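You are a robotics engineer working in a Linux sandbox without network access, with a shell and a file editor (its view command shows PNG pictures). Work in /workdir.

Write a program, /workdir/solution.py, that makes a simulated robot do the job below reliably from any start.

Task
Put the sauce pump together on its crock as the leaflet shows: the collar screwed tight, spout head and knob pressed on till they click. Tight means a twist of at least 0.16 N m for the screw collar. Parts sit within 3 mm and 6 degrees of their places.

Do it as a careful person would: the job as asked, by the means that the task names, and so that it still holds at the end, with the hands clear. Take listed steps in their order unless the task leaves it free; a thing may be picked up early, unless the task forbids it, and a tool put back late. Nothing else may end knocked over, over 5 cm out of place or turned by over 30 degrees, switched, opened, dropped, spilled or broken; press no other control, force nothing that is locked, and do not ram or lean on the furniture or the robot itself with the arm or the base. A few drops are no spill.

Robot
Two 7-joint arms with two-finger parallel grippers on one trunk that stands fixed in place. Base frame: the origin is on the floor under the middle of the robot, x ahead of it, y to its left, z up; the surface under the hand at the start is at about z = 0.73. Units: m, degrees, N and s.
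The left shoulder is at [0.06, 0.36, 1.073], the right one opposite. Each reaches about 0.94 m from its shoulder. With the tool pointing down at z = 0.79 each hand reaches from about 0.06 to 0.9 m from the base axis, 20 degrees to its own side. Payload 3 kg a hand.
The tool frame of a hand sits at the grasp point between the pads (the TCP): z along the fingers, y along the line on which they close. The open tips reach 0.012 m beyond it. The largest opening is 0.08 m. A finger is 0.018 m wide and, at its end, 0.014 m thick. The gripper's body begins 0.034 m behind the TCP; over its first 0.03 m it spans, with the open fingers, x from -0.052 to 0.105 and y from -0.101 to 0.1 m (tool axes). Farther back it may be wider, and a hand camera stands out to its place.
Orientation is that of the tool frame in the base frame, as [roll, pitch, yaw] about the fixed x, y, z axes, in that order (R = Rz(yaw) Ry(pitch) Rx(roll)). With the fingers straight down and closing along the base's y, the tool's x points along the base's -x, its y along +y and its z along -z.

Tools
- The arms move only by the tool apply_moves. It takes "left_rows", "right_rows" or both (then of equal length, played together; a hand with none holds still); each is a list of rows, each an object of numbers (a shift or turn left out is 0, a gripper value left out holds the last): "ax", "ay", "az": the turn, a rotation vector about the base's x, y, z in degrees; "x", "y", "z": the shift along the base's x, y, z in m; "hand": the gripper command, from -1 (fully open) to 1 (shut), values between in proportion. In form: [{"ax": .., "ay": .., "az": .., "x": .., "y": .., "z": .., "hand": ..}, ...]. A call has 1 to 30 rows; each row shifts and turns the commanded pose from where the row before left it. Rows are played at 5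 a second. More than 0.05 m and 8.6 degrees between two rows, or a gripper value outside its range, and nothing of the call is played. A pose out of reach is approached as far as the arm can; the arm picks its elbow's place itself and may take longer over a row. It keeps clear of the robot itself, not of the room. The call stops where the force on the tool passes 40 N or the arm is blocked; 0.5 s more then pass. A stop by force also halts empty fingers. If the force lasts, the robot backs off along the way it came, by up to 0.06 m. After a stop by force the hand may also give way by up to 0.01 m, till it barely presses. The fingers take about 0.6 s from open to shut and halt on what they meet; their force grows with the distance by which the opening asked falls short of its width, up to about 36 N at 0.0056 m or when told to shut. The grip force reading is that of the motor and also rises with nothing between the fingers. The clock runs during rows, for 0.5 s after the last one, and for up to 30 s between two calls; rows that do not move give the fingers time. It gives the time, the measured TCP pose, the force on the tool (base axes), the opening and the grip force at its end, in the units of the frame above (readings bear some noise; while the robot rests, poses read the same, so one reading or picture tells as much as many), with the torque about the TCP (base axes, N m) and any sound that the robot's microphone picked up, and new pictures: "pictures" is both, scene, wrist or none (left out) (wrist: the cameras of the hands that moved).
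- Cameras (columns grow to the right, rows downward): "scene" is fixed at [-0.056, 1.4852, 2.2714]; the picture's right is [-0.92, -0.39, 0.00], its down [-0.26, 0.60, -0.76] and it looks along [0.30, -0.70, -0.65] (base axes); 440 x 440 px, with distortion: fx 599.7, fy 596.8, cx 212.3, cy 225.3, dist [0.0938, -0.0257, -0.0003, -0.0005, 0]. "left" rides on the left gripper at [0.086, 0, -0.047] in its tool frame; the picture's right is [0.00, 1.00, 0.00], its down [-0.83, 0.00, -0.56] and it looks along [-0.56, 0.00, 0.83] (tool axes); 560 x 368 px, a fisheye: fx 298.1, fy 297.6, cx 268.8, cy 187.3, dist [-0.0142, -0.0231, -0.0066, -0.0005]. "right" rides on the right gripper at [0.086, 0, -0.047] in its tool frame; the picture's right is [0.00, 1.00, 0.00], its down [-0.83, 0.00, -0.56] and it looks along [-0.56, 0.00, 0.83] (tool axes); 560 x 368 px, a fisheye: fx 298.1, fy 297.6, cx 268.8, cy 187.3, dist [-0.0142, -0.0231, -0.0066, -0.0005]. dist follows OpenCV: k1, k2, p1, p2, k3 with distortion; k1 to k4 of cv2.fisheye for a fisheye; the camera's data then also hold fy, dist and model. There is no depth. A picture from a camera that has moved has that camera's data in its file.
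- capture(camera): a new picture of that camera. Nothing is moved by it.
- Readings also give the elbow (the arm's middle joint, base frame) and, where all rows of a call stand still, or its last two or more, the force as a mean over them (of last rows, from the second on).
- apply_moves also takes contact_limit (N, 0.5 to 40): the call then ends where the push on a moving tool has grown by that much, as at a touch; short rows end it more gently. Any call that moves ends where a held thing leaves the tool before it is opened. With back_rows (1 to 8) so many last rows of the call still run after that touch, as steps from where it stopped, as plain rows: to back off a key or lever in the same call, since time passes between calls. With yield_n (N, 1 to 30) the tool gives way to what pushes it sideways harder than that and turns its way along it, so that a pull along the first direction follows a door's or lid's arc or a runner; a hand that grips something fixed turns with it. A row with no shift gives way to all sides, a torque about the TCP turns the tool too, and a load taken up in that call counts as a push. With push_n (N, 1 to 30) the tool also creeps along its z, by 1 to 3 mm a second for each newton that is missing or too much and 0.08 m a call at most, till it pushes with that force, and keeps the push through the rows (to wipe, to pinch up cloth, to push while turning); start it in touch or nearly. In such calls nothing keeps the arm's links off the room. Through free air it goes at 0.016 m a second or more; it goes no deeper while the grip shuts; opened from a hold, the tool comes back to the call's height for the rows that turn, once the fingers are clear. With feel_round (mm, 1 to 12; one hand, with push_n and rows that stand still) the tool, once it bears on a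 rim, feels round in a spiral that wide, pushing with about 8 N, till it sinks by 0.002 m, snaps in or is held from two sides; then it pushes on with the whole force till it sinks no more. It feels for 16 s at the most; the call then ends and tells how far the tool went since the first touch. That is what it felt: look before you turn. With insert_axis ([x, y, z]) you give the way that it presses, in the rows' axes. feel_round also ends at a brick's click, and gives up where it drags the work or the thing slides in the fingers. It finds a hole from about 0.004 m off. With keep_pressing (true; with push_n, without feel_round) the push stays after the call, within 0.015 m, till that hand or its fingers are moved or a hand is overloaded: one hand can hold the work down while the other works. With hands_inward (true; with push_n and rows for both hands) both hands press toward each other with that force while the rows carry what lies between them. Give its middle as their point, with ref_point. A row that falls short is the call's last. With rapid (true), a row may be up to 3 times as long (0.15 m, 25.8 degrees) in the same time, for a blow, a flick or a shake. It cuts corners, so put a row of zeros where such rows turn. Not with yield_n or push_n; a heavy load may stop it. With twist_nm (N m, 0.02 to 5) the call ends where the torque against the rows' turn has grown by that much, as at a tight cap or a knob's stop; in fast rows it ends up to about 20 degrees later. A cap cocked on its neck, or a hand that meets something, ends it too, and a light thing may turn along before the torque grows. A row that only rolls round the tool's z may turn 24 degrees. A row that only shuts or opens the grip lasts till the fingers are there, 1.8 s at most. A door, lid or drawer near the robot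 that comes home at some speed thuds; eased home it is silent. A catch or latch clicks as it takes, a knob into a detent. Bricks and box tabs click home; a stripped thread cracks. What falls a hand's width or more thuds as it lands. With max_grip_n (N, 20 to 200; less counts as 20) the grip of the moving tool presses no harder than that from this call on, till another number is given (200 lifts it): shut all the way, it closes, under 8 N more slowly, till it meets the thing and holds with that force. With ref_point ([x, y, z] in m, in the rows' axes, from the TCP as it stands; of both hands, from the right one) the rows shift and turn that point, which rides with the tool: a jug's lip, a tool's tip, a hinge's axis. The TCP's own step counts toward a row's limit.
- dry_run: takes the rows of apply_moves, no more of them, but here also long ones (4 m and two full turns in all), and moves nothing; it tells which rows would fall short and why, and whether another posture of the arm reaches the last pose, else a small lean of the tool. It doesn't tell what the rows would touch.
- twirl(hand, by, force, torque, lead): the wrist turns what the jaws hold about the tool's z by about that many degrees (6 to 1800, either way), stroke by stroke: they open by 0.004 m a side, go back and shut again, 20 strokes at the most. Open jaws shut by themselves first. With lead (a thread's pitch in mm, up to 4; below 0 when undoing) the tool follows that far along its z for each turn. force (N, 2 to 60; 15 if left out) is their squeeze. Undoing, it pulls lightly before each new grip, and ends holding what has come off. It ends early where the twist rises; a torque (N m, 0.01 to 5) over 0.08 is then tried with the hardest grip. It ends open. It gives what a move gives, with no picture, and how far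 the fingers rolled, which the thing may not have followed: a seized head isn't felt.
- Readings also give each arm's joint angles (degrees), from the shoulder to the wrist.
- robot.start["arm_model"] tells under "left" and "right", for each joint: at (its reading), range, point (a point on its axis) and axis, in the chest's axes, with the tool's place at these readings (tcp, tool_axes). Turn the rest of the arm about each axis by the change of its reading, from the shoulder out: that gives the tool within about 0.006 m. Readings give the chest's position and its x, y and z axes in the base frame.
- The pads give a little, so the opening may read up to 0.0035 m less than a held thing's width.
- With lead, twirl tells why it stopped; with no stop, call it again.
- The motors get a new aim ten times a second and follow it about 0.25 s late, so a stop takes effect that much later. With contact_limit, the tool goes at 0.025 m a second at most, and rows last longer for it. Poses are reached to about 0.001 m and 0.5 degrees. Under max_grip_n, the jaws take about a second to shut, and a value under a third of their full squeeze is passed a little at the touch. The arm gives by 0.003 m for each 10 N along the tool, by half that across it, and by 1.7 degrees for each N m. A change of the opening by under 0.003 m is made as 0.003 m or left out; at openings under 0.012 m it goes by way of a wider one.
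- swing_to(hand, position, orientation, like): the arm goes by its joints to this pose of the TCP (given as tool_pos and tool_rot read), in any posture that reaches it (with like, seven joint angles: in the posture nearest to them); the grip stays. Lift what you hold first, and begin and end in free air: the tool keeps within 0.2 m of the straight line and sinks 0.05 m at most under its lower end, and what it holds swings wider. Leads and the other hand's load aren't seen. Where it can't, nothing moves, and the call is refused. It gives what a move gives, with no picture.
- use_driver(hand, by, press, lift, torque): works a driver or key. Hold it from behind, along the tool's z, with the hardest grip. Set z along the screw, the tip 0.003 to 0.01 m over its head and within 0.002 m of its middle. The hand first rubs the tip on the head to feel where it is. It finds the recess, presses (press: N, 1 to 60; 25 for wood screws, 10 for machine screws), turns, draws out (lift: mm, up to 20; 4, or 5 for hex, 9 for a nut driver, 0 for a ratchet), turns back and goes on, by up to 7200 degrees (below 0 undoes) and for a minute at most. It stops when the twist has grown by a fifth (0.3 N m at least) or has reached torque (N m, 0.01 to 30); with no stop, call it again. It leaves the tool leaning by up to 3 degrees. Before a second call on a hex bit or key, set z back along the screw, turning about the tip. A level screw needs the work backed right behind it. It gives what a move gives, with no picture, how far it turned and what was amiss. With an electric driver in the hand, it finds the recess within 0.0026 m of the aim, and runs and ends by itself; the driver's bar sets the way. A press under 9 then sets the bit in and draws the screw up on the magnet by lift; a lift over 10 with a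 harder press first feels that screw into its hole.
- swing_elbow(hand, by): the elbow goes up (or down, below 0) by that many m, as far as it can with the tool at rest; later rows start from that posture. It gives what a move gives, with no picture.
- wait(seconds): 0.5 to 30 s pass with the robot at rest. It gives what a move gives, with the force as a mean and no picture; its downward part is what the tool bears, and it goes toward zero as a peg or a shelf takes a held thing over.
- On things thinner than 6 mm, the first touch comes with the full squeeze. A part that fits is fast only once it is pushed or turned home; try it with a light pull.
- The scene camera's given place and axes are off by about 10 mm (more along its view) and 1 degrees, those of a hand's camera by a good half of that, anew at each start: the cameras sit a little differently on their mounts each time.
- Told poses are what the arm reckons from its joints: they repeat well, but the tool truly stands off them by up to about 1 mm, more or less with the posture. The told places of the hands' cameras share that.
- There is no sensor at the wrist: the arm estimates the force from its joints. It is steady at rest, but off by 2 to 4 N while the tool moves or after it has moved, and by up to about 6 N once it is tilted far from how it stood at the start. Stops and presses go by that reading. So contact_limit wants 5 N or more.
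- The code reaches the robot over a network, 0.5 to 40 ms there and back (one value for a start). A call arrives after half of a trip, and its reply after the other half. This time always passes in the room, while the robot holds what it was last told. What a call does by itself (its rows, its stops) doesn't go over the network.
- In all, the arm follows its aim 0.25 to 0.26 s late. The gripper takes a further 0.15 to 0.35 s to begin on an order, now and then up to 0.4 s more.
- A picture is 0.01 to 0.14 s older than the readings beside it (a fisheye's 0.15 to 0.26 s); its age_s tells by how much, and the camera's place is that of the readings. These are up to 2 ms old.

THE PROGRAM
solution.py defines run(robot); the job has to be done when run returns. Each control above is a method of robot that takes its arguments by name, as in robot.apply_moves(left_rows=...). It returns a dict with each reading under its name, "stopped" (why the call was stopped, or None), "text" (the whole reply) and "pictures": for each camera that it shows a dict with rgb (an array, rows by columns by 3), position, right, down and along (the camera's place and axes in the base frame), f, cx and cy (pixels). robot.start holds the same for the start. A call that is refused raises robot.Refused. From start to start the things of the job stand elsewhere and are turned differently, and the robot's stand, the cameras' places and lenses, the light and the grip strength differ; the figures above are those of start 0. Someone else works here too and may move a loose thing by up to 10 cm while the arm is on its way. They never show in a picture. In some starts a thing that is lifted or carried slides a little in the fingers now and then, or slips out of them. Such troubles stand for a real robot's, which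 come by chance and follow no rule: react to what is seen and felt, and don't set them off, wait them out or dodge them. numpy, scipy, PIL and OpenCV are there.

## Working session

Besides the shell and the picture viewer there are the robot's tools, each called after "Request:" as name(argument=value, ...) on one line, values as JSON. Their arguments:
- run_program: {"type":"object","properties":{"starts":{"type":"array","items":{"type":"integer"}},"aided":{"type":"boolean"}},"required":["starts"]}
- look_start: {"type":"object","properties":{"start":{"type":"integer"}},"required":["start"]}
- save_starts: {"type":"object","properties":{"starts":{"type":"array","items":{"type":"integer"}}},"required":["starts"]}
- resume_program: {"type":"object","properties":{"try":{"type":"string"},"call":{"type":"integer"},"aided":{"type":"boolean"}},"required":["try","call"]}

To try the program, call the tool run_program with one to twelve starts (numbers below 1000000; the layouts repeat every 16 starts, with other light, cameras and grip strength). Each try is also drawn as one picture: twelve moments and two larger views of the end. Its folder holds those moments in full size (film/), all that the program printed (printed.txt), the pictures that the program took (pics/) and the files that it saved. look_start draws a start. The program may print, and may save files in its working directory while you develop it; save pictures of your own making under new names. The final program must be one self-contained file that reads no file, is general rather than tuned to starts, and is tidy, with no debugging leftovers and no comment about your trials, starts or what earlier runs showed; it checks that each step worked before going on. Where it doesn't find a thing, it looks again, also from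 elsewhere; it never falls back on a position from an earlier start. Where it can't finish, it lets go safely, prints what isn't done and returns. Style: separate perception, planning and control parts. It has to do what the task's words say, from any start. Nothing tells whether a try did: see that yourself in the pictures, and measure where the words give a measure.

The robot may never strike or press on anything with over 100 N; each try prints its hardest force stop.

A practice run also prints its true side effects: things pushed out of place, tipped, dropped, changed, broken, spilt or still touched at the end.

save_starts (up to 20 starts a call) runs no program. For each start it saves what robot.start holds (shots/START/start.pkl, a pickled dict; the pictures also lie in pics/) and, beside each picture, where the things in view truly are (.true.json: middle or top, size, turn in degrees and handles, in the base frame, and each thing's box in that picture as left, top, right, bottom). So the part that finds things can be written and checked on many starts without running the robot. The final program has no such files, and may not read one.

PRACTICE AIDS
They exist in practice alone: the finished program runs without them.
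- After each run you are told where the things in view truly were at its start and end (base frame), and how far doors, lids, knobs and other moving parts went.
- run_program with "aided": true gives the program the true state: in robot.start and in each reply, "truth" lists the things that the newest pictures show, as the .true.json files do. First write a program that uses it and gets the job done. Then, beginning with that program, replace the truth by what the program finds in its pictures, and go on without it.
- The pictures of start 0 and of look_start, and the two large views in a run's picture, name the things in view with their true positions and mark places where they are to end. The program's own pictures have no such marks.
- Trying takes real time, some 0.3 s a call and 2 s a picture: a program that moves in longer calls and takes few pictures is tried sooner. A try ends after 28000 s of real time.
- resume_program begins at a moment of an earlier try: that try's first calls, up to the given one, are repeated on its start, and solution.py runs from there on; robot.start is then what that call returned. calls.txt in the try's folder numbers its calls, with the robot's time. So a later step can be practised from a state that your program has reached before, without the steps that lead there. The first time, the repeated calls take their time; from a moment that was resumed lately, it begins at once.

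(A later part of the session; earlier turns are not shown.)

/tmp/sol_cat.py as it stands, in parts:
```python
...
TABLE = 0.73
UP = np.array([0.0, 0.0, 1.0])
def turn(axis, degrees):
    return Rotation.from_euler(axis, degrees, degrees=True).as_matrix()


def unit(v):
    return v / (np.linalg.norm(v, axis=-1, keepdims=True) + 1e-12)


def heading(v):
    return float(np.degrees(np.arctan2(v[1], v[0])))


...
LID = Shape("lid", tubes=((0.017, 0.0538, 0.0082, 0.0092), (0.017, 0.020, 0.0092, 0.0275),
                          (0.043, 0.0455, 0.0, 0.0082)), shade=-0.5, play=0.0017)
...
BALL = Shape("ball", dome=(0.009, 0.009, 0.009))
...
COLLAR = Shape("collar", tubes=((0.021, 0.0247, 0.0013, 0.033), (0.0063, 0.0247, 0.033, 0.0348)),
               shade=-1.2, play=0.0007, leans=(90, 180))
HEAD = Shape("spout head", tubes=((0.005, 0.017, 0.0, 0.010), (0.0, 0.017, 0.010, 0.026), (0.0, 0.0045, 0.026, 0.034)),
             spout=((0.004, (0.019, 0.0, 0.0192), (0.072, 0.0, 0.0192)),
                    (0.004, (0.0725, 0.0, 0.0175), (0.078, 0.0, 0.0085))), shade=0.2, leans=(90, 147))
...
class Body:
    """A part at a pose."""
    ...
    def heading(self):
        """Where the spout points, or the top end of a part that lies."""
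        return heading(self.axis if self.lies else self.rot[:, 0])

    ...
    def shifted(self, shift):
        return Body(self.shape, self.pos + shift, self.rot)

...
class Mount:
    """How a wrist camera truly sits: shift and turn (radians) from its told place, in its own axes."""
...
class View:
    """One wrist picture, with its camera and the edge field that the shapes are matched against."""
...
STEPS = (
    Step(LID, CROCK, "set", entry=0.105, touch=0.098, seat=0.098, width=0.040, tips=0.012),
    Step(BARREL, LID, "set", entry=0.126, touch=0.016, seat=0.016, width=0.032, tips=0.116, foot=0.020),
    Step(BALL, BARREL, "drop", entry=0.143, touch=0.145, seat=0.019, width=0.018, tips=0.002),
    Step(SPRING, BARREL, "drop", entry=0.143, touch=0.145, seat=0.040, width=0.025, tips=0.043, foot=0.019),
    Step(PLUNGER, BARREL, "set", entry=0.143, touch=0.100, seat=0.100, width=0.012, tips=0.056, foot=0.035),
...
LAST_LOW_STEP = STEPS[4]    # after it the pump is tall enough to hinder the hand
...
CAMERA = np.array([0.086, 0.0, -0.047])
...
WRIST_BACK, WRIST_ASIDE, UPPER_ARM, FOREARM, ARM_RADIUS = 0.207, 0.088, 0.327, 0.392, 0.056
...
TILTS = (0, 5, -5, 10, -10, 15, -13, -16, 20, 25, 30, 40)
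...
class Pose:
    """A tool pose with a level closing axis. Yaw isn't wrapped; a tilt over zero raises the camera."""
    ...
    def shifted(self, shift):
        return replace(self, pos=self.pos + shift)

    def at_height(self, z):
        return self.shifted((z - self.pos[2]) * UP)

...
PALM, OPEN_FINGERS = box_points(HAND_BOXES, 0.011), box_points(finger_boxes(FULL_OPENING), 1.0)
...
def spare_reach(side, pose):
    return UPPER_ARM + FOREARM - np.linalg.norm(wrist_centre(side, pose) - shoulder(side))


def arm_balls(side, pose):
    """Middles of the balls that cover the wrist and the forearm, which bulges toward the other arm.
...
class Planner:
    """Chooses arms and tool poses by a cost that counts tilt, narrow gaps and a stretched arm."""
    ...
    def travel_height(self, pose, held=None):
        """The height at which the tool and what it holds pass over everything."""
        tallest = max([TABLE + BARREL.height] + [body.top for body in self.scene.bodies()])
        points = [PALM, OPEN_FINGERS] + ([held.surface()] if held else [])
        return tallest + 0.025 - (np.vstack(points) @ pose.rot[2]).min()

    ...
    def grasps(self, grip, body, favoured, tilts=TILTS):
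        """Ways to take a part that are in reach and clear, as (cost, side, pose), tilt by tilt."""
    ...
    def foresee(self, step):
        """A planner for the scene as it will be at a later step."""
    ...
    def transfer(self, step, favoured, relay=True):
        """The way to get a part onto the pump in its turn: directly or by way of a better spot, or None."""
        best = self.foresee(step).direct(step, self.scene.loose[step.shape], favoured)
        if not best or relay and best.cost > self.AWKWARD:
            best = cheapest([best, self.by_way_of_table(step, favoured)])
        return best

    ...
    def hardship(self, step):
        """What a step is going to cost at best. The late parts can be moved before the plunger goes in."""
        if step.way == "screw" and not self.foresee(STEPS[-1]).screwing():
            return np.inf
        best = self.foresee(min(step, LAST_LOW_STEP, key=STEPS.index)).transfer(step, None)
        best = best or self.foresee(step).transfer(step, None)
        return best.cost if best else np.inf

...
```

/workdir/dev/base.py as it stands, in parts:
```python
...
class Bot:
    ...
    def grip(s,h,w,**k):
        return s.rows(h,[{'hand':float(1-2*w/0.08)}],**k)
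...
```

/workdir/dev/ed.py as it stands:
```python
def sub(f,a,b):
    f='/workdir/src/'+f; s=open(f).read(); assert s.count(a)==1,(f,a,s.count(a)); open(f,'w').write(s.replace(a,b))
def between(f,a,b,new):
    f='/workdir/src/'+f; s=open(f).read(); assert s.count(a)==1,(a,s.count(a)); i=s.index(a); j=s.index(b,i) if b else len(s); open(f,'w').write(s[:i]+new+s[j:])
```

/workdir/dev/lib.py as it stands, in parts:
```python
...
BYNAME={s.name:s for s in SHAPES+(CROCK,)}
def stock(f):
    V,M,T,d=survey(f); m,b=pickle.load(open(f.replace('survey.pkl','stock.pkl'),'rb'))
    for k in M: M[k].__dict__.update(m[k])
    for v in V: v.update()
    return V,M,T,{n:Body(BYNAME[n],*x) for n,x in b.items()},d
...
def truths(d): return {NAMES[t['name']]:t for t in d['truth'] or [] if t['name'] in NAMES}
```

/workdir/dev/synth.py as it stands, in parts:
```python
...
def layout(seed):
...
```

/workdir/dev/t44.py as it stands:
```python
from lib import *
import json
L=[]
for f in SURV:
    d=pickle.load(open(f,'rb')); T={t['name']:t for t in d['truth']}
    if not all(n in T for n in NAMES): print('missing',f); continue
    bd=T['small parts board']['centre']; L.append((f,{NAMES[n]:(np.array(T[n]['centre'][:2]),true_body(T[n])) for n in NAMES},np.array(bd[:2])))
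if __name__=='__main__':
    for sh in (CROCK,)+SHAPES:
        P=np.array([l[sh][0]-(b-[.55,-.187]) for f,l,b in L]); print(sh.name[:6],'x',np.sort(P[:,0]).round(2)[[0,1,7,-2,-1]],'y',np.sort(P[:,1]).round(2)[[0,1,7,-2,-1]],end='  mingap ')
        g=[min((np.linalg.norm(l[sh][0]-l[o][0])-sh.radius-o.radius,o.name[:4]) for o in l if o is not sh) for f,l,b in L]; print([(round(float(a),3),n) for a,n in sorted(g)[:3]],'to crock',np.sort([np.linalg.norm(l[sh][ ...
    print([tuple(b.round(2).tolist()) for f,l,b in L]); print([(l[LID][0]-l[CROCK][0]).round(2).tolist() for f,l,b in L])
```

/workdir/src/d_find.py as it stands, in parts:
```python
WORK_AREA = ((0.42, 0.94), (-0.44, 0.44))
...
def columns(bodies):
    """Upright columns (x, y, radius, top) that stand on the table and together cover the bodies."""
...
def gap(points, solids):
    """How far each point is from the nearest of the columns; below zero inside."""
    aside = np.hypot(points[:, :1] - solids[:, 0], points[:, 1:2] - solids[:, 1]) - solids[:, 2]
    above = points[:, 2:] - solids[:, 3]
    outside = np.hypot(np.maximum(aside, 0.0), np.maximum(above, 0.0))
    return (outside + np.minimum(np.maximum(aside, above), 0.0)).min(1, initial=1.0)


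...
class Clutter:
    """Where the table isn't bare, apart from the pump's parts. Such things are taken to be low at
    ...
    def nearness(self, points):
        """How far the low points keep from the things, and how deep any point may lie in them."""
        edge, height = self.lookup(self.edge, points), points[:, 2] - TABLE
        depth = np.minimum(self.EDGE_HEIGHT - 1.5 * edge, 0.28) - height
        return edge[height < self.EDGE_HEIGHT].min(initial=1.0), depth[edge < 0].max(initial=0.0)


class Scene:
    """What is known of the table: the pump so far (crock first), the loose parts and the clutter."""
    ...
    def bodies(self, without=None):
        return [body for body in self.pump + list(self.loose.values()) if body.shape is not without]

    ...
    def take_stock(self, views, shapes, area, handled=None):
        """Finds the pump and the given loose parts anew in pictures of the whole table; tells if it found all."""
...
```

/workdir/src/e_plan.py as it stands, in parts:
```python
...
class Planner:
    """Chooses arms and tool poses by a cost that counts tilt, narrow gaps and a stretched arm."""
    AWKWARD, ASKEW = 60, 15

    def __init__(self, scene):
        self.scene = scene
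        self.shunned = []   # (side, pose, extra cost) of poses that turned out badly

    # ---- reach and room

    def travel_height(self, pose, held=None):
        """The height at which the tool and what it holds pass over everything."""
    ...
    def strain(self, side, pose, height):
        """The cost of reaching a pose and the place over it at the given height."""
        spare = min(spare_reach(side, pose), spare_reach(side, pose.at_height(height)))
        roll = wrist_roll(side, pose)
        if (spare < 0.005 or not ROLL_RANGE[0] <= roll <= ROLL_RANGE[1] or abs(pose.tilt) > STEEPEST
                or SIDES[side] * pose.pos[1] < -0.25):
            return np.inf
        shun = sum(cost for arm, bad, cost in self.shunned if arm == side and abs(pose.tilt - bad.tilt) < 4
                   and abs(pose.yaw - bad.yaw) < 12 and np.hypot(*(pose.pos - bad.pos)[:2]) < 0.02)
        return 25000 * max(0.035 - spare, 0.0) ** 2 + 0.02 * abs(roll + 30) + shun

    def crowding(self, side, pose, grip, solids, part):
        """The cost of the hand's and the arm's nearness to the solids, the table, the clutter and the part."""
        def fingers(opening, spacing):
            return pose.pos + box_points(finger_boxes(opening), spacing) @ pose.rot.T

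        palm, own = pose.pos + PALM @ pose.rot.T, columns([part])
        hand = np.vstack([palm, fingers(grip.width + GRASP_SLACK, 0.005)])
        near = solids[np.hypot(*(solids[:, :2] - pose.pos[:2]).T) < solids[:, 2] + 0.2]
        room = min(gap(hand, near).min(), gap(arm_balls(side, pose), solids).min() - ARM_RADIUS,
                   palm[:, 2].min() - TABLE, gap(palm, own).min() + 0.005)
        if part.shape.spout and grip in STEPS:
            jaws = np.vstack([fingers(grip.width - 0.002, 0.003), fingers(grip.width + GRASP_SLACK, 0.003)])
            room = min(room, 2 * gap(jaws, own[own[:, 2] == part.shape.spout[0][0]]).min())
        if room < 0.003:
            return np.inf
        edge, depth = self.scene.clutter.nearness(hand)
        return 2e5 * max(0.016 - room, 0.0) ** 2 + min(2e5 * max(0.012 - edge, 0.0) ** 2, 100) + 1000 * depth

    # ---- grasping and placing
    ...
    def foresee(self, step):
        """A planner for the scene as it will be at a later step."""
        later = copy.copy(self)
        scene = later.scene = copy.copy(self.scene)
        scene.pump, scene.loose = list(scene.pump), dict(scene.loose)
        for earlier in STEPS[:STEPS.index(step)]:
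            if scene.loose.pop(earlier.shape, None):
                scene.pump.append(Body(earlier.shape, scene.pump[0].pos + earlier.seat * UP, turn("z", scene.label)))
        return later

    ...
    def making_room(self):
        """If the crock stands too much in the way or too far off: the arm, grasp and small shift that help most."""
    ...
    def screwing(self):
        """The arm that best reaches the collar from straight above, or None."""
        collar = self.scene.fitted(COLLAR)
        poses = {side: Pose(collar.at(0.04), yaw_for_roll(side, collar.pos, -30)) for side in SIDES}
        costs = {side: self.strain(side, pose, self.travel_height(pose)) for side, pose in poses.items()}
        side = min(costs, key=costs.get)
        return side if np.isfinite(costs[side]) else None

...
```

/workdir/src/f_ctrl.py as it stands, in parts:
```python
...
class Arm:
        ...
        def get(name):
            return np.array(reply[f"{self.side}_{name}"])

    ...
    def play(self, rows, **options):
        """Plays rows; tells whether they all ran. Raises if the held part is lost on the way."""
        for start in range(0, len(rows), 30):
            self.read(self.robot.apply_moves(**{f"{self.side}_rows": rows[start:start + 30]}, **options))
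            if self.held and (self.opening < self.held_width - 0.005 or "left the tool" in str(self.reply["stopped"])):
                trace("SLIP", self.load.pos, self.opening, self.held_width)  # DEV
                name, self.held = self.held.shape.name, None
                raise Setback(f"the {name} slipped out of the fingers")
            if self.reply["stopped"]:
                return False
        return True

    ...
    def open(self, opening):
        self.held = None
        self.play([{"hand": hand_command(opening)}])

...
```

```bash
cd /workdir; grep -n -B1 -A1 dry_run runs/049_start3022/calls.txt | awk -F'[:-]' '{print $2}' | tr '\n' ';' | sed 's/apply_moves/m/g'; echo; ls runs/049_start3022/pics | grep png | tr '\n' ' ' | sed 's/.png//g'; echo; cat runs/049_start3022/pics/005_left.json; echo; ls dev/*.py | tr '\n' ' '; cat dev/t13.py; cat dev/t64.py
```

```text
28 87.0 s m;29 87.0 s dry_run;30 87.1 s dry_run;31 91.2 s m;;54 123.6 s m;55 124.2 s dry_run;56 124.2 s dry_run;57 126.8 s m;;83 165.4 s m;84 165.7 s dry_run;85 165.7 s dry_run;86 169.0 s m;;112 204.7 s m;113 204.7 s dry_run;114 204.8 s dry_run;115 209.1 s m;;143 263.4 s m;144 263.4 s dry_run;145 263.4 s dry_run;146 267.8 s m;;173 310.2 s m;174 310.6 s dry_run;175 310.6 s dry_run;176 312.0 s m;
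000_left 000_right 000_scene 005_left 007_left 010_left 012_left 015_left 017_left 021_right 024_right 026_right 029_right 032_right 034_right 040_left 044_left 051_left 055_left 058_left 067_left 072_left 076_left 082_left 086_left 089_left 099_left 102_left 107_left 113_left 117_left 120_left 128_left 131_left 139_right 142_right 148_right 152_right 154_right 166_left 174_right 177_right 183_right 187_right 189_right 203_left 207_left 210_left 215_left 220_left 222_left 232_left 234_left 252_left 268_left 284_left 300_left 321_left 323_left 325_left 332_right 334_right 336_right 338_right 340_right 342_right 347_left 349_left 351_left 353_left 355_left 358_left 360_left 363_left 369_right 371_right 373_right 375_right 377_right 380_right 383_left 385_left 387_left 389_left 391_left 393_left 396_left 401_left 407_right 409_right 411_right 413_right 416_right 418_right 421_left 423_left 425_left 427_left 429_left 431_left 434_left 436_left 442_right 444_right 446_right 448_right 450_right 452_right 457_left 459_left 461_left 463_left 465_left 467_left 470_left 475_left 
{"position": [0.4432, 0.2401, 1.0614], "right": [-0.0041, 1.0, 0.0001], "down": [0.9116, 0.0037, 0.4111], "along": [0.4111, 0.0018, -0.9116], "f": 298.1, "cx": 268.8, "cy": 187.3, "fy": 297.6, "dist": [-0.0142, -0.0231, -0.0066, -0.0005], "model": "fisheye", "age_s": 0.226}
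dev/base.py dev/cal.py dev/cam.py dev/chk.py dev/crock.py dev/crock2.py dev/dims.py dev/e1.py dev/e10.py dev/e11.py dev/e12.py dev/e13.py dev/e2.py dev/e3.py dev/e4.py dev/e5.py dev/e6.py dev/e7.py dev/e8.py dev/e9.py dev/ed.py dev/fallen.py dev/final_v1.py dev/final_v2.py dev/handov.py dev/joints.py dev/judge.py dev/lay.py dev/lib.py dev/live.py dev/margins.py dev/meas.py dev/mont.py dev/movers.py dev/offs.py dev/q.py dev/sheet.py dev/strokes.py dev/sv.py dev/synth.py dev/t1.py dev/t10.py dev/t11.py dev/t12.py dev/t13.py dev/t14.py dev/t15.py dev/t16.py dev/t17.py dev/t18.py dev/t19.py dev/t2.py dev/t20.py dev/t21.py dev/t22.py dev/t23.py dev/t24.py dev/t25.py dev/t26.py dev/t27.py dev/t28.py dev/t29.py dev/t3.py dev/t30.py dev/t31.py dev/t32.py dev/t33.py dev/t34.py dev/t35.py dev/t36.py dev/t37.py dev/t38.py dev/t39.py dev/t4.py dev/t40.py dev/t41.py dev/t42.py dev/t43.py dev/t44.py dev/t45.py dev/t46.py dev/t47.py dev/t48.py dev/t49.py dev/t5.py dev/t50.py dev/t51.py dev/t52.py dev/t53.py dev/t54.py dev/t55.py dev/t56.py dev/t57.py dev/t58.py dev/t59.py dev/t6.py dev/t60.py dev/t61.py dev/t62.py dev/t63.py dev/t64.py dev/t65.py dev/t66.py dev/t67.py dev/t68.py dev/t7.py dev/t70.py dev/t71.py dev/t72.py dev/t73.py dev/t74.py dev/t75.py dev/t8.py dev/t9.py dev/table.py dev/unused.py dev/z_drops.py dev/z_lifts.py dev/z_topple.py from lib import *
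for f in SURV[int(sys.argv[1])::2]:
    V,M,T,B,d=stock(f); S=Scene(); S.pump=[B['crock']]; S.loose={b.shape:b for n,b in B.items() if n!='crock'}; S.clutter=Clutter(V,S.bodies()); P=Planner(S)
    S.label=label=heading(T['crock'].rot[:,0]); side='left'; out=f.split('/')[-2][4:]; t0=time.time()
    show=lambda st,t:f" | {st.shape.name[:4]} "+('NONE' if t is None else f"{t.side[0]}{t.grasp.tilt:+.0f} c{t.cost:.0f}{' RELAY' if t.spot else ''}{' pin' if t.grip is not st else ''}")
    for i,st in enumerate(STEPS):
        if st.shape is PLUNGER:
            for l in STEPS[i+1:]:
                t=P.transfer(l,side)
                if t is None or t.spot: out+=show(l,t)+' early'
                if t and t.spot: S.loose[l.shape]=t.spot
        for k in range(2):
            t=P.transfer(st,side); out+=show(st,t)
            if t is None or not t.spot: break
            S.loose[st.shape]=t.spot
        if t: side=t.side
        del S.loose[st.shape]
        if st.way!='drop': S.pump.append(Body(st.shape,S.pump[0].pos+st.seat*UP,turn('z',label)))
    print(out,round(time.time()-t0),flush=True)
from synth import *
def sim(S):
    P=Planner(S); side='left'; out=''; ok=True; relayed=set()
    w=P.making_room()
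    if w: S.pump=[S.pump[0].shifted(w[2])]; out+=' ROOM'
    def reach(st):
        nonlocal out
        for k in range(3):
            t=P.transfer(st,side,relay=st not in relayed)
            if t is None or not t.spot: return t
            out+=f' [{st.shape.name[:4]} {t.cost:.0f}]'; S.loose[st.shape]=t.spot; relayed.add(st)
    for i,st in enumerate(STEPS):
        if st is LAST_LOW_STEP:
            for l in STEPS[i+1:]: reach(l)
        t=reach(st)
        if t is None: ok=False; out+=f' NONE {st.shape.name} {S.loose[st.shape].pos[:2].round(2)} crock {S.pump[0].pos[:2].round(2)}'
        else: side=t.side; out+=f' {t.cost:.0f}'
        del S.loose[st.shape]
        if st.way!='drop': S.pump.append(Body(st.shape,S.pump[0].pos+st.seat*UP,turn('z',S.label)))
        if st.way=='screw' and P.screwing() is None: ok=False; out+=' NOSCREW'
    return ok,out
if __name__=='__main__':
  for seed in range(int(sys.argv[1]),int(sys.argv[2]),2):
    t0=time.time(); ok,out=sim(layout(seed)); print(seed,'ok' if ok else 'FAIL',out,f'{time.time()-t0:.0f}s',flush=True)
```

```bash
cd /workdir/dev; cat synth.py; cat > t76.py <<'EOF'
from lib import *
import json
from PIL import Image
def pic_view(f,M):
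    p=json.load(open(f.replace('.png','.json'))); p['rgb']=np.array(Image.open(f).convert('RGB'))
    A=np.array([p[k] for k in('right','down','along')]); At=unit(np.array([[0,1,0],[-0.83,0,-0.56],[-0.56,0,0.83]]))
    rot=Rotation.from_matrix(A.T@At).as_matrix(); pos=np.array(p['position'])-rot@CAMERA
    return View(p,M[f.split('_')[-1][:-4]],pos,rot,0.08)
def first_scene(run):
    M={'left':Mount(),'right':Mount()}
    F=[f for f in sorted(glob.glob(f'/workdir/runs/{run}/pics/*.png')) if '/000_' not in f][:12]
    V=[pic_view(f,M) for f in F]; S=Scene(); ok=S.take_stock(V,[s.shape for s in STEPS],WORK_AREA)
    return S,V,ok
def save(S,f): pickle.dump(([(b.shape.name,b.pos,b.rot) for b in S.bodies()],S.clutter.room,S.clutter.edge,S.label),open(f,'wb'))
def load(f):
    B,room,edge,label=pickle.load(open(f,'rb')); S=Scene(); B=[Body(BYNAME[n],p,r) for n,p,r in B]
    S.pump=B[:1]; S.loose={b.shape:b for b in B[1:]}; S.clutter=Clutter.__new__(Clutter); S.clutter.room,S.clutter.edge,S.label=room,edge,label
    return S
if __name__=='__main__':
    os.makedirs('/tmp/scenes',exist_ok=True)
    for run in sys.argv[1:]:
        S,V,ok=first_scene(run); save(S,f'/tmp/scenes/{run}.pkl'); P=Planner(S)
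        print(run,ok,S.pump[0].pos.round(4),S.loose[HEAD].pos.round(4),[round(min(P.hardship(s),999)) for s in STEPS],flush=True)
EOF
cd /tmp && PYTHONPATH=/workdir/dev python /workdir/dev/t76.py 049_start3022 048_start3006 050_start3022; nproc
```

```text
from t44 import *
mod.trace=lambda *a:None
RANGE={CROCK:((.53,.75),(-.12,.08)),LID:((.51,.78),(.11,.22)),COLLAR:((.49,.8),(-.17,.2)),KNOB:((.49,.8),(-.08,.22)),BARREL:((.49,.81),(-.28,.11)),HEAD:((.5,.79),(-.24,.04)),PLUNGER:((.5,.84),(-.31,.03)),SPRING:((.48,.81),(-.3,.17)),BALL:((.49,.82),(-.3,.13))}
_C={}
def layout(seed):
    rng=np.random.default_rng(seed); f,_,bd=L[seed%len(L)]
    if f not in _C:
        V,M,T,B,d=stock(f); _C[f]=Clutter(V,list(B.values()))
    C=_C[f]; off=bd-[.55,-.187]
    while True:
        out=[]
        for sh,R in RANGE.items():
            for k in range(100):
                b=on_table(sh,np.r_[[rng.uniform(*r) for r in R]+off,0],rng.uniform(-180,180)); pts=b.surface()
                if C.lookup(C.room,pts).min()>0.022 and all(gap(pts,columns([o])).min()>(.039 if o.shape is CROCK else .029) for o in out): out.append(b); break
            else: break
        else: break
    S=Scene(); S.pump=out[:1]; S.loose={b.shape:b for b in out[1:]}; S.clutter=C; S.label=out[0].heading; return S
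def simulate(S,early=(PLUNGER,)):
    P=Planner(S); side='left'; out=''; ok=True; relayed=set()
    def reach(st):
        nonlocal out
        for k in range(3):
            t=P.transfer(st,side,relay=st not in relayed)
            if t is None or not t.spot: return t
            out+=f' [{st.shape.name[:4]} U{t.cost:.0f}{"pin" if t.grip is PIN_GRIP else ""}]'; S.loose[st.shape]=t.spot; relayed.add(st)
    for i,st in enumerate(STEPS):
        if st.shape in early:
            for l in STEPS[i+1:]: reach(l)
        t=reach(st)
        if t is None: ok=False; out+=f' NONE {st.shape.name} {S.loose[st.shape].pos[:2].round(2)} crock {S.pump[0].pos[:2].round(2)}'
        else: side=t.side; out+=f' {t.cost:.0f}'
        del S.loose[st.shape]
        if st.way!='drop': S.pump.append(Body(st.shape,S.pump[0].pos+st.seat*UP,turn('z',S.label)))
        if st.way=='screw' and P.screwing() is None: ok=False; out+=' NOSCREW'
    return ok,out
if __name__=='__main__':
    for seed in range(int(sys.argv[1]),int(sys.argv[2]),2):
        t0=time.time(); ok,out=simulate(layout(seed)); print(seed,'ok' if ok else 'FAIL',out,f'{time.time()-t0:.0f}s',flush=True)
2Traceback (most recent call last):
  File "/workdir/dev/t76.py", line 1, in <module>
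    from lib import *
  File "/workdir/dev/lib.py", line 2, in <module>
    import numpy as np, cv2
ModuleNotFoundError: No module named 'cv2'
```

```bash
cd /workdir/dev; sed -i '1a mod.trace=lambda *a:None' t76.py; python t76.py 049_start3022 048_start3006 050_start3022
```

```text
049_start3022 True [0.7027 0.1012 0.7297] [0.8156 0.087  0.7299] [4, 4, 4, 16, 11, 4, 119, 5]
048_start3006 True [0.7023 0.1009 0.7296] [0.8148 0.0868 0.7301] [4, 4, 4, 16, 11, 4, 128, 5]
050_start3022 True [0.7027 0.1012 0.7297] [0.8155 0.0871 0.7299] [4, 4, 4, 16, 11, 4, 118, 5]
```

```bash
cd /workdir/dev; cat > t77.py <<'EOF'
from t76 import *
S=load('/tmp/scenes/049_start3022.pkl'); P=Planner(S).foresee(LAST_LOW_STEP); base=list(P.scene.pump)
for dx,dy in((0,0),(.001,0),(.002,0),(.001,.001),(.0015,-.001),(.003,0)):
    P.scene.pump=[b.shifted(np.array([dx,dy,0])) for b in base]; t=P.transfer(STEPS[6],'left')
    print(dx,dy,t and (round(t.cost),t.grip.width,t.grasp.tilt,round(t.grasp.yaw),round(spare_reach(t.side,t.grasp),4)))
EOF
python t77.py; cat t44.py | head -30
```

```text
0 0 (111, 0.009, 5, -150, np.float64(0.008))
0.001 0 (113, 0.009, 5, -150, np.float64(0.008))
0.002 0 None
0.001 0.001 None
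0.0015 -0.001 (111, 0.009, 5, -150, np.float64(0.008))
0.003 0 None
from lib import *
import json
L=[]
for f in SURV:
    d=pickle.load(open(f,'rb')); T={t['name']:t for t in d['truth']}
    if not all(n in T for n in NAMES): print('missing',f); continue
    bd=T['small parts board']['centre']; L.append((f,{NAMES[n]:(np.array(T[n]['centre'][:2]),true_body(T[n])) for n in NAMES},np.array(bd[:2])))
if __name__=='__main__':
    for sh in (CROCK,)+SHAPES:
        P=np.array([l[sh][0]-(b-[.55,-.187]) for f,l,b in L]); print(sh.name[:6],'x',np.sort(P[:,0]).round(2)[[0,1,7,-2,-1]],'y',np.sort(P[:,1]).round(2)[[0,1,7,-2,-1]],end='  mingap ')
        g=[min((np.linalg.norm(l[sh][0]-l[o][0])-sh.radius-o.radius,o.name[:4]) for o in l if o is not sh) for f,l,b in L]; print([(round(float(a),3),n) for a,n in sorted(g)[:3]],'to crock',np.sort([np.linalg.norm(l[sh][0]-l[CROCK][0]) for f,l,b in L])[:3].round(3))
    print([tuple(b.round(2).tolist()) for f,l,b in L]); print([(l[LID][0]-l[CROCK][0]).round(2).tolist() for f,l,b in L])
```

```bash
cd /workdir/dev; python - <<'EOF'
from ed import *
sub('e_plan.py','''        self.shunned = []   # (side, pose, extra cost) of poses that turned out badly
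''','''        self.shunned = []   # (side, pose, extra cost) of poses that turned out badly
        self.wariness = 0   # in looking ahead, the extra cost of a pose that a slight shift of the pump may rule out
''')
sub('e_plan.py','''        return 25000 * max(0.035 - spare, 0.0) ** 2 + 0.02 * abs(roll + 30) + shun
''','''        return 25000 * max(0.035 - spare, 0.0) ** 2 + 0.02 * abs(roll + 30) + shun + self.wariness * (spare < 0.01)
''')
sub('e_plan.py','''        return 2e5 * max(0.016 - room, 0.0) ** 2 + min(2e5 * max(0.012 - edge, 0.0) ** 2, 100) + 1000 * depth
''','''        narrow = 2e5 * max(0.016 - room, 0.0) ** 2 + self.wariness * (room < 0.008)
        return narrow + min(2e5 * max(0.012 - edge, 0.0) ** 2, 100) + 1000 * depth
''')
sub('e_plan.py','''            if scene.loose.pop(earlier.shape, None):
''','''            if scene.loose.pop(earlier.shape, None):
                later.wariness = 2 * self.AWKWARD
''')
EOF
cat > t78.py <<'EOF'
# planner simulation with measuring noise and pump drift; usage: t78.py real|synth from to stride [old]
from synth import *
if 'old' in sys.argv: Planner.wariness=property(lambda s:0,lambda s,v:None)
def sim(S,rng):
    P=Planner(S); side='left'; out=''; ok=True; relayed=set()
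    S.pump=[S.pump[0].shifted(np.r_[rng.normal(0,.0006,2),0])]
    for k,b in S.loose.items(): S.loose[k]=b.shifted(np.r_[rng.normal(0,.0006,2),0])
    w=P.making_room()
    if w: S.pump=[S.pump[0].shifted(w[2]*.92)]; out+=' ROOM'
    def reach(st):
        nonlocal out
        for k in range(3):
            t=P.transfer(st,side,relay=st not in relayed)
            if t is None or not t.spot: return t
            out+=f' [{st.shape.name[:4]} {t.cost:.0f}]'; S.loose[st.shape]=t.spot; relayed.add(st)
    for i,st in enumerate(STEPS):
        if st is LAST_LOW_STEP:
            for l in STEPS[i+1:]: reach(l)
        t=reach(st)
        if t is None: ok=False; out+=f' NONE {st.shape.name} {S.loose[st.shape].pos[:2].round(2)} crock {S.pump[0].pos[:2].round(2)}'
        else: side=t.side; out+=f' {t.cost:.0f}'
        del S.loose[st.shape]
        if st.way!='drop': S.pump.append(Body(st.shape,S.pump[0].pos+st.seat*UP,turn('z',S.label)))
        if st.way=='screw' and P.screwing() is None: ok=False; out+=' NOSCREW'
        d=np.r_[rng.normal(0,{LID:.0012,COLLAR:.003}.get(st.shape,.0003),2),0]; S.pump=[b.shifted(d) for b in S.pump]
    return ok,out
def real(i):
    V,M,T,B,d=stock(SURV[i%len(SURV)]); S=Scene(); S.pump=[B['crock']]; S.loose={b.shape:b for n,b in B.items() if n!='crock'}; S.clutter=Clutter(V,S.bodies()); S.label=heading(T['crock'].rot[:,0]); return S
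if __name__=='__main__':
  for seed in range(*map(int,sys.argv[2:5])):
    t0=time.time(); ok,out=sim(real(seed) if sys.argv[1]=='real' else layout(seed),np.random.default_rng(seed))
    print(seed,SURV[seed%len(SURV)].split('/')[-2][4:],'ok' if ok else 'FAIL',out,f'{time.time()-t0:.0f}s',flush=True)
EOF
export OMP_NUM_THREADS=1; (python t78.py real 0 16 1 > /tmp/new.txt &  python t78.py real 0 16 1 old > /tmp/old.txt; wait); paste -d'\n' /tmp/old.txt /tmp/new.txt
```

```text
Still running in the background as job /tmp/bash_jobs.1000/485c0d1f7218 (pid 14369).
```

```bash
cat /tmp/old.txt; echo; cat /tmp/new.txt; top -bn1 | head -12
```

```text
0 start0 ok  8 4 56 0 0 8 3 11 16s
1 start1 ok  0 0 10 0 [spou 81] [knob 28] 1 0 9 2 36s
2 start2 ok  0 28 4 0 19 4 16 5 21s
3 start3 ok  2 0 14 5 0 0 19 4 23s
4 start4 ok  0 7 1 20 3 4 28 15 24s
5 start5 ok  4 4 6 0 0 0 45 0 35s
6 start6 ok  0 14 9 40 [spou 60] 25 0 6 1 67s
7 start7 ok  2 0 4 0 10 0 11 24 23s
8 start8 ok  0 5 0 0 1 0 2 1 8s
9 start9 ok  0 4 2 0 0 8 12 1 14s
10 start10 ok  0 4 2 0 0 0 31 16 27s
11 start11 ok  0 4 0 0 0 0 2 37 21s
12 start12 ok  0 8 0 9 4 0 3 1 12s
13 start14 ok  ROOM 0 0 0 12 [spou 44] 4 7 2 1 196s
14 start15 ok  0 4 0 1 [spou 36] 8 0 3 0 32s
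15 start0 ok  8 4 65 0 0 8 3 14 18s

0 start0 ok  ROOM 0 0 36 0 7 4 3 13 31s
1 start1 ok  0 0 10 0 [spou 81] [knob 28] 1 0 9 2 37s
2 start2 ok  0 28 4 0 19 4 16 5 20s
3 start3 ok  2 0 14 5 0 0 19 4 21s
4 start4 ok  0 7 1 20 3 4 28 15 23s
5 start5 ok  4 4 6 0 0 0 45 0 35s
6 start6 ok  ROOM 0 14 4 16 1 0 28 1 168s
7 start7 ok  2 0 4 0 10 0 11 24 25s
8 start8 ok  0 5 0 0 1 0 2 1 8s
9 start9 ok  0 4 2 0 0 8 12 1 15s
10 start10 ok  0 4 2 0 0 0 31 16 30s
11 start11 ok  0 4 0 0 0 0 2 37 21s
12 start12 ok  0 8 0 9 4 0 3 1 12s
top - 22:14:42 up 17:07,  0 users,  load average: 1.88, 1.85, 1.26
Tasks: 83 total, 2 running, 81 sleep, 0 d-sleep, 0 stopped, 0 zombie
%Cpu(s): 50.0 us,  0.0 sy,  0.0 ni, 50.0 id,  0.0 wa,  0.0 hi,  0.0 si,  0.0 st 
MiB Mem :   3984.7 total,   3226.0 free,    564.7 used,    446.3 buff/cache     
MiB Swap:      0.0 total,      0.0 free,      0.0 used.   3420.1 avail Mem 

  PID USER      PR  NI    VIRT    RES    SHR S  %CPU  %MEM     TIME+ COMMAND
14374 agent     20   0  536712 232980  47900 R  99.2   5.7   9:37.93 python3.13
    1 root      10 -10   67852  14748   9888 S   0.0   0.4   4:01.93 process_a+
    2 root      20   0       0      0      0 S   0.0   0.0   0:00.01 kthreadd
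    3 root      20   0       0      0      0 S   0.0   0.0   0:00.00 pool_work+
    4 root       0 -20       0      0      0 I   0.0   0.0   0:00.00 kworker/R+
```

```bash
pkill -f t78.py; cd /workdir/dev; python - <<'EOF'
from ed import *
sub('e_plan.py','''        self.wariness = 0   # in looking ahead, the extra cost of a pose that a slight shift of the pump may rule out
''','''        self.drift = 0.0    # in looking ahead, how far the pump may shift meanwhile; poses need so much more leeway
''')
sub('e_plan.py','''        return 25000 * max(0.035 - spare, 0.0) ** 2 + 0.02 * abs(roll + 30) + shun + self.wariness * (spare < 0.01)
''','''        stretched = 25000 * max(0.035 - spare, 0.0) ** 2 + self.RISKY * (spare < 0.005 + self.drift)
        return stretched + 0.02 * abs(roll + 30) + shun
''')
sub('e_plan.py','''self.wariness * (room < 0.008)''','''self.RISKY * (room < 0.003 + self.drift)''')
sub('e_plan.py','''                later.wariness = 2 * self.AWKWARD
''','''                later.drift = max(later.drift, 0.006 if earlier.way == "screw" else 0.0025)
''')
sub('e_plan.py','''    AWKWARD, ASKEW = 60, 15
''','''    RISKY, AWKWARD, ASKEW = 120, 60, 15
''')
EOF
sed -i 's/Planner.wariness=property(lambda s:0,lambda s,v:None)/Planner.RISKY=0/' t78.py
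export OMP_NUM_THREADS=1; (python t78.py real 0 15 2 > /tmp/new0.txt &  python t78.py real 1 15 2 > /tmp/new1.txt; wait); sort -n /tmp/new0.txt /tmp/new1.txt
```

```text
0 start0 ok  ROOM 0 1 50 0 9 4 3 8 25s
1 start1 ok  0 0 10 0 [spou 81] [knob 28] 1 0 9 2 37s
2 start2 ok  0 28 4 0 19 4 16 5 20s
3 start3 ok  2 0 14 5 0 0 19 4 21s
4 start4 ok  0 7 1 20 3 4 28 15 23s
5 start5 ok  4 4 6 0 0 0 45 0 36s
6 start6 ok  0 14 9 40 [spou 60] 25 0 6 1 69s
7 start7 ok  2 0 4 0 10 0 11 24 23s
8 start8 ok  0 5 0 0 1 0 2 1 7s
9 start9 ok  0 4 2 0 0 8 12 1 14s
10 start10 ok  0 4 2 0 0 0 31 16 27s
11 start11 ok  0 4 0 0 0 0 2 37 19s
12 start12 ok  0 8 0 9 4 0 3 1 11s
13 start14 ok  ROOM 0 0 0 12 [spou 44] 4 7 2 1 176s
14 start15 ok  0 4 0 1 [spou 36] 8 0 3 0 29s
```

```bash
cd /workdir/dev; cat > t79.py <<'EOF'
from t78 import *
S=real(0); P=Planner(S); print([round(min(999,P.hardship(s))) for s in STEPS])
st=STEPS[2]; L_=P.foresee(st); body=S.loose[BALL]; solids=columns(L_.scene.bodies(without=BALL))
for tilt,g in zip(TILTS,L_.grasps(st,body,None)):
    for c,side,pose in g[:2]:
        palm=pose.pos+PALM@pose.rot.T; h=L_.travel_height(Pose(body.pos,0.,tilt))+st.tips
        print(tilt,side,round(pose.yaw),round(c),'spare',round(min(spare_reach(side,pose),spare_reach(side,pose.at_height(h))),4),'hand',gap(palm,solids).min().round(4),'arm',(gap(arm_balls(side,pose),solids).min()-ARM_RADIUS).round(4),'table',(palm[:,2].min()-TABLE).round(4),'clutter',np.round(L_.scene.clutter.nearness(palm),3))
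EOF
python t79.py; grep -h -E "hardship|TAKE ball" ../runs/0[234]*_start{0,16,32,112,128,304}/trace.txt 2>/dev/null
```

```text
[11, 4, 175, 4, 4, 11, 7, 13]
-13 right 21 183 spare 0.009 hand 0.0052 arm 0.0053 table 0.0237 clutter [0.045 0.   ]
-13 right 18 184 spare 0.0092 hand 0.0085 arm 0.0045 table 0.0237 clutter [0.051 0.   ]
-16 right 45 175 spare 0.0104 hand 0.0061 arm 0.012 table 0.0179 clutter [0.004 0.038]
-16 right 51 180 spare 0.0075 hand 0.009 arm 0.0152 table 0.0179 clutter [-0.007  0.048]
TAKE ball left 55 -10 170 None
TAKE ball left 55 -5 171 None
TAKE ball right 12 -13 72 None
hardship [1000, 1000, 1000, 1000, 1000, 1000, 1000, 1000]
TAKE ball right 6 -16 25 None
TAKE ball right 6 -16 25 None
TAKE ball right 6 -16 25 None
hardship [9, 4, 69, 4, 4, 11, 7, 12]
TAKE ball right 15 -13 66 None
TAKE ball right 180 15 0 None
TAKE ball right 180 15 0 None
TAKE ball right 180 15 0 None
TAKE ball right 180 15 0 None
hardship [10, 4, 68, 4, 4, 12, 7, 13]
TAKE ball right 15 -13 65 None
```

```bash
cd /workdir; grep -h ">> call" runs/0[345]*/trace.txt | sed -E 's/.*t=[0-9.None]+ //; s/[-0-9.]+/N/g' | cut -c1-110 | sort | uniq -c | sort -rn | head -20; grep -h "  snap" runs/03[58]*/trace.txt runs/04[7]*/trace.txt runs/05*/trace.txt | python -c "
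import sys,re,numpy as np
R=[]
for l in sys.stdin:
    v=re.findall(r'\[([-\d. ]+)\]',l); a,b=[np.array(x.split(),float) for x in v[-2:]]; R.append((np.linalg.norm(b),np.linalg.norm(a),float(re.search(r'\] (0\.\d+)',l).group(1))))
R=np.array(R); print(len(R),np.sort(R[:,0])[-5:].round(1),np.sort(R[:,1])[-5:].round(1),np.sort(R[:,2])[-5:])"
python - <<'EOF'
import pickle,glob,numpy as np
for d in sorted(glob.glob('runs/038_*')+glob.glob('runs/047_*')+glob.glob('runs/050_*')):
    f=open(d+'/truths.pkl','rb'); F=[]
    while True:
        try: n,r=pickle.load(f)
        except EOFError: break
        for s in('left','right'):
            if s+'_force' in r: F.append((round(float(np.linalg.norm(r[s+'_force'])),1),n,round(r[s+'_tool_pos'][2],3)))
    print(d[5:],sorted(F)[::-1][:3])
EOF
```

```text
    860 every row is in reach
    168 taken
     91 heard: snap
     45 heard: thud
     13 stopped in row N (right hand): the held thing left the tool; the commanded pose is now the measured one
     11 stopped in row N (left hand): the held thing left the tool; the commanded pose is now the measured one
      3 right hand out of reach, approached as far as the arm can: row N (row N: joint N at its end (N is at the shoul
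      1 right hand out of reach, approached as far as the arm can: row N (row N: joint N, N at its end (N is at the sh
      1 heard: thud, thud
60 [18.2 18.6 18.8 19.1 20.2] [7.9 8.1 8.4 8.4 8.8] [0.013 0.013 0.014 0.014 0.014]
038_start300 [(23.0, 303, 0.883), (22.8, 308, 0.883), (22.8, 302, 0.883)]
038_start301 [(25.7, 279, 0.884), (24.1, 277, 0.884), (23.2, 229, 0.884)]
038_start302 [(25.5, 274, 0.883), (24.7, 318, 0.884), (24.4, 307, 0.883)]
038_start303 [(24.2, 433, 0.885), (24.1, 419, 0.885), (24.0, 480, 0.884)]
038_start304 [(25.0, 234, 0.884), (24.6, 269, 0.884), (24.6, 235, 0.884)]
038_start305 [(25.1, 288, 0.884), (24.9, 289, 0.884), (24.7, 304, 0.886)]
038_start306 [(23.9, 403, 0.886), (23.9, 337, 0.883), (23.7, 366, 0.884)]
038_start307 [(24.2, 318, 0.883), (23.4, 252, 0.883), (23.2, 316, 0.883)]
038_start308 [(23.5, 201, 0.884), (23.0, 262, 0.885), (23.0, 200, 0.884)]
038_start309 [(23.7, 266, 0.883), (23.0, 271, 0.883), (23.0, 262, 0.885)]
038_start310 [(24.7, 220, 0.883), (23.5, 249, 0.883), (23.4, 266, 0.886)]
038_start311 [(25.9, 206, 0.883), (24.7, 272, 0.884), (23.8, 205, 0.883)]
047_start2015 [(24.4, 294, 0.884), (24.3, 288, 0.884), (23.8, 286, 0.884)]
047_start2018 [(23.7, 294, 0.883), (23.1, 324, 0.883), (22.9, 358, 0.883)]
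047_start2019 [(24.6, 220, 0.884), (23.6, 270, 0.884), (23.4, 265, 0.884)]
047_start2021 [(23.9, 375, 0.886), (23.7, 372, 0.885), (23.7, 339, 0.883)]
047_start2049 [(23.8, 274, 0.884), (23.3, 244, 0.884), (23.0, 310, 0.884)]
047_start2055 [(26.3, 298, 0.884), (24.9, 283, 0.883), (24.2, 299, 0.884)]
047_start2076 [(24.0, 267, 0.885), (23.9, 233, 0.885), (23.8, 266, 0.885)]
047_start2093 [(24.6, 296, 0.883), (23.7, 289, 0.883), (23.6, 291, 0.883)]
050_start3012 [(24.6, 246, 0.883), (24.1, 265, 0.884), (23.7, 271, 0.884)]
050_start3022 [(25.4, 324, 0.884), (23.8, 309, 0.884), (23.7, 279, 0.884)]
```

```bash
cd /workdir; python - <<'EOF'
import re
for d in('049_start3012','050_start3012'):
    L=[l.split() for l in open(f'runs/{d}/calls.txt')]; t=[float(l[1]) for l in L]
    print(d); print(' '.join((f'[{i+1}]' if (i+1)%20==0 else '')+('d' if L[i][3]=='dry_run' else 'S' if L[i][3]=='swing_to' else '')+f'{t[i]-t[i-1]:.1f}' for i in range(1,len(t))))
EOF
```

```text
049_start3012
3.2 1.3 0.9 2.0 0.9 3.0 0.9 2.3 0.9 4.6 0.9 2.6 0.9 3.9 2.3 0.9 2.0 0.9 [20]3.0 0.9 2.4 0.9 4.6 1.0 2.7 0.9 34.5 d0.0 d0.0 3.4 0.9 3.2 2.1 0.9 1.8 1.5 0.9 1.7 [40]0.9 1.2 1.3 1.7 0.9 2.0 0.9 1.6 0.9 1.7 1.5 1.2 0.7 1.2 1.0 d1.6 d0.0 3.0 0.9 3.2 [60]0.8 0.9 1.7 1.3 0.7 1.6 1.0 1.2 1.3 4.0 0.9 1.5 0.9 1.7 0.9 5.7 1.8 1.1 1.1 0.7 [80]1.3 0.9 1.9 0.9 d0.5 d0.0 4.1 2.4 0.9 1.6 1.5 0.9 1.2 0.9 1.2 1.3 2.1 1.0 1.0 0.9 [100]1.3 0.9 0.8 1.1 1.2 0.7 2.8 0.9 0.9 0.9 d4.4 d0.0 2.6 0.9 3.2 1.7 0.9 1.7 1.5 0.9 [120]1.2 0.9 1.2 1.3 2.7 1.0 1.7 0.9 1.9 0.9 2.1 1.7 0.9 1.2 0.7 2.9 1.0 d4.2 d0.1 5.2 [140]0.9 3.0 1.3 0.9 1.7 2.3 0.7 1.2 0.9 1.2 1.5 2.3 1.6 1.8 0.9 1.9 0.9 2.3 1.7 1.0 [160]1.1 0.9 1.4 0.9 d0.4 d0.1 3.1 0.9 0.8 1.2 0.7 2.6 2.9 1.6 2.0 0.9 3.0 0.9 2.5 0.9 [180]4.9 0.9 2.6 0.9 3.8 S1.9 2.4 0.9 2.0 0.9 2.9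 1.0 2.3 1.0 4.7 0.9 2.6 0.9 d30.1 d0.0 [200]1.6 0.9 3.0 2.7 0.9 1.7 1.3 1.0 1.6 0.9 1.2 1.5 1.6 0.9 1.6 0.9 1.7 0.9 3.5 1.7 [220]1.4 1.1 0.9 1.3 0.9 4.0 1.0 0.8 1.3 1.3 3.1 0.9 1.6 1.5 6.6 0.9 1.5 1.1 1.2 0.9 [240]6.5 0.9 1.0 0.8 1.3 1.3 1.2 1.5 1.5 6.5 0.9 1.5 1.2 1.1 0.9 6.5 1.0 0.9 0.8 1.3 [260]1.4 1.3 1.4 1.5 6.5 1.0 1.5 1.1 1.1 1.0 6.5 1.1 0.9 0.9 1.4 1.2 1.1 1.7 1.5 6.5 [280]0.9 1.5 1.0 1.1 0.9 6.6 1.0 0.9 0.9 1.3 1.3 1.1 2.0 1.5 2.7 0.7 0.8 0.7 0.7 0.7 [300]0.7 0.8 0.7 0.7 1.4 1.1 1.1 0.9 0.8 0.9 3.0 1.0 2.6 0.9 3.5 0.7 3.5 d0.0 d0.1 4.7 [320]1.6 3.2 2.7 1.0 1.6 2.1 1.0 1.6 0.9 1.2 1.5 1.8 0.9 1.6 0.9 1.5 1.0 1.7 0.7 0.7 [340]0.7 0.8 0.7 0.7 0.7 0.7 0.8 0.7 0.7 1.3 1.4 1.1 0.7 4.4 3.9 0.9 1.4 1.0 2.7 0.9 [360]1.7 0.9 d0.9 d0.0 2.6 0.9 3.2 3.1 0.9 1.7 1.5 0.9 1.6 1.0 1.1 1.9 4.2 0.9 1.5 0.9 [380]1.7 0.9 2.0 0.8 0.7 0.7 0.7 0.7 0.8 0.7 0.7 0.7 1.4 1.5 1.1 0.7 1.3 0.9 2.5 0.9 [400]2.6 1.0 1.6 1.0 1.1 4.7
050_start3012
3.1 1.4 0.9 2.0 0.9 2.9 1.0 2.5 0.9 4.6 0.9 2.6 0.9 4.6 3.1 1.7 2.1 0.9 [20]3.0 0.9 2.4 0.9 4.6 0.9 2.5 1.0 33.8 d0.0 d0.0 4.1 1.7 3.0 1.9 1.0 1.7 1.5 0.7 1.1 [40]0.9 1.2 1.4 1.5 0.9 1.9 0.9 1.7 0.9 2.0 1.1 1.2 0.7 1.2 0.9 d1.3 d0.1 3.1 0.9 3.2 [60]0.7 1.0 1.6 1.3 0.9 1.7 0.9 1.2 1.3 3.8 0.9 1.4 1.0 1.3 1.0 5.7 1.7 1.1 1.2 0.7 [80]1.2 0.9 2.0 0.9 d0.4 d0.0 4.1 2.4 0.9 1.6 1.5 0.7 1.1 0.9 1.2 1.3 2.2 0.9 1.0 1.0 [100]1.2 0.9 0.7 1.2 1.1 0.7 2.8 0.9 0.8 1.0 d3.8 d0.0 2.7 0.9 3.2 1.7 0.9 1.7 1.5 0.9 [120]1.1 1.0 1.1 1.4 2.8 0.9 1.6 0.9 1.8 1.1 2.1 1.7 1.0 1.1 0.7 3.0 0.9 d3.6 d0.0 5.2 [140]0.9 3.0 1.3 1.0 1.6 2.3 0.8 0.9 0.9 1.2 1.3 1.6 0.9 1.7 0.9 1.9 0.9 2.5 1.7 1.4 [160]1.1 0.9 1.3 0.9 d0.4 d0.1 3.2 1.0 3.0 2.7 0.9 1.7 1.3 1.1 1.6 0.9 1.2 1.5 2.3 1.0 [180]1.6 0.9 1.6 0.9 3.7 1.7 1.4 1.1 0.9 1.3 0.9 4.2 1.0 0.9 1.3 1.3 3.2 1.0 1.6 1.5 [200]6.5 1.0 1.5 0.9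 1.1 0.9 6.6 0.9 0.9 0.8 1.4 1.3 1.1 1.6 1.5 6.6 0.9 1.5 1.1 1.2 [220]0.9 6.5 1.1 1.0 0.8 1.3 1.3 1.2 1.4 1.5 6.5 1.0 1.5 0.9 1.1 0.9 6.6 1.1 0.9 0.9 [240]1.3 1.3 1.2 2.3 1.5 6.6 0.9 1.5 0.9 1.1 1.7 6.6 1.1 0.9 0.9 1.3 1.3 1.3 1.6 1.6 [260]2.8 0.7 0.8 0.8 0.7 0.7 0.7 0.7 0.8 0.7 0.7 0.7 0.8 0.7 0.7 1.5 0.9 1.2 1.0 0.8 [280]0.9 3.2 0.9 2.7 0.9 3.6 0.9 3.3 d0.0 d0.0 4.2 0.9 3.2 2.7 1.0 1.8 2.2 0.9 2.0 0.9 [300]1.2 1.6 1.7 0.9 1.7 0.9 1.6 0.9 1.7 0.8 0.7 0.7 0.7 0.8 0.7 0.8 0.7 0.7 0.8 0.7 [320]1.3 1.5 1.3 0.7 5.1 3.9 0.9 1.6 0.9 2.7 0.9 1.5 0.9 d0.9 d0.0 2.4 0.9 3.2 3.1 0.9 [340]1.9 1.5 0.7 1.9 0.9 1.3 1.7 4.2 0.9 1.4 0.9 1.6 0.9 1.9 0.8 0.7 0.7 0.7 0.8 0.7 [360]0.7 0.7 1.3 1.4 1.1 1.5 2.0 0.9 2.7 0.9 2.6 1.0 1.4 1.0 1.1 3.9
```

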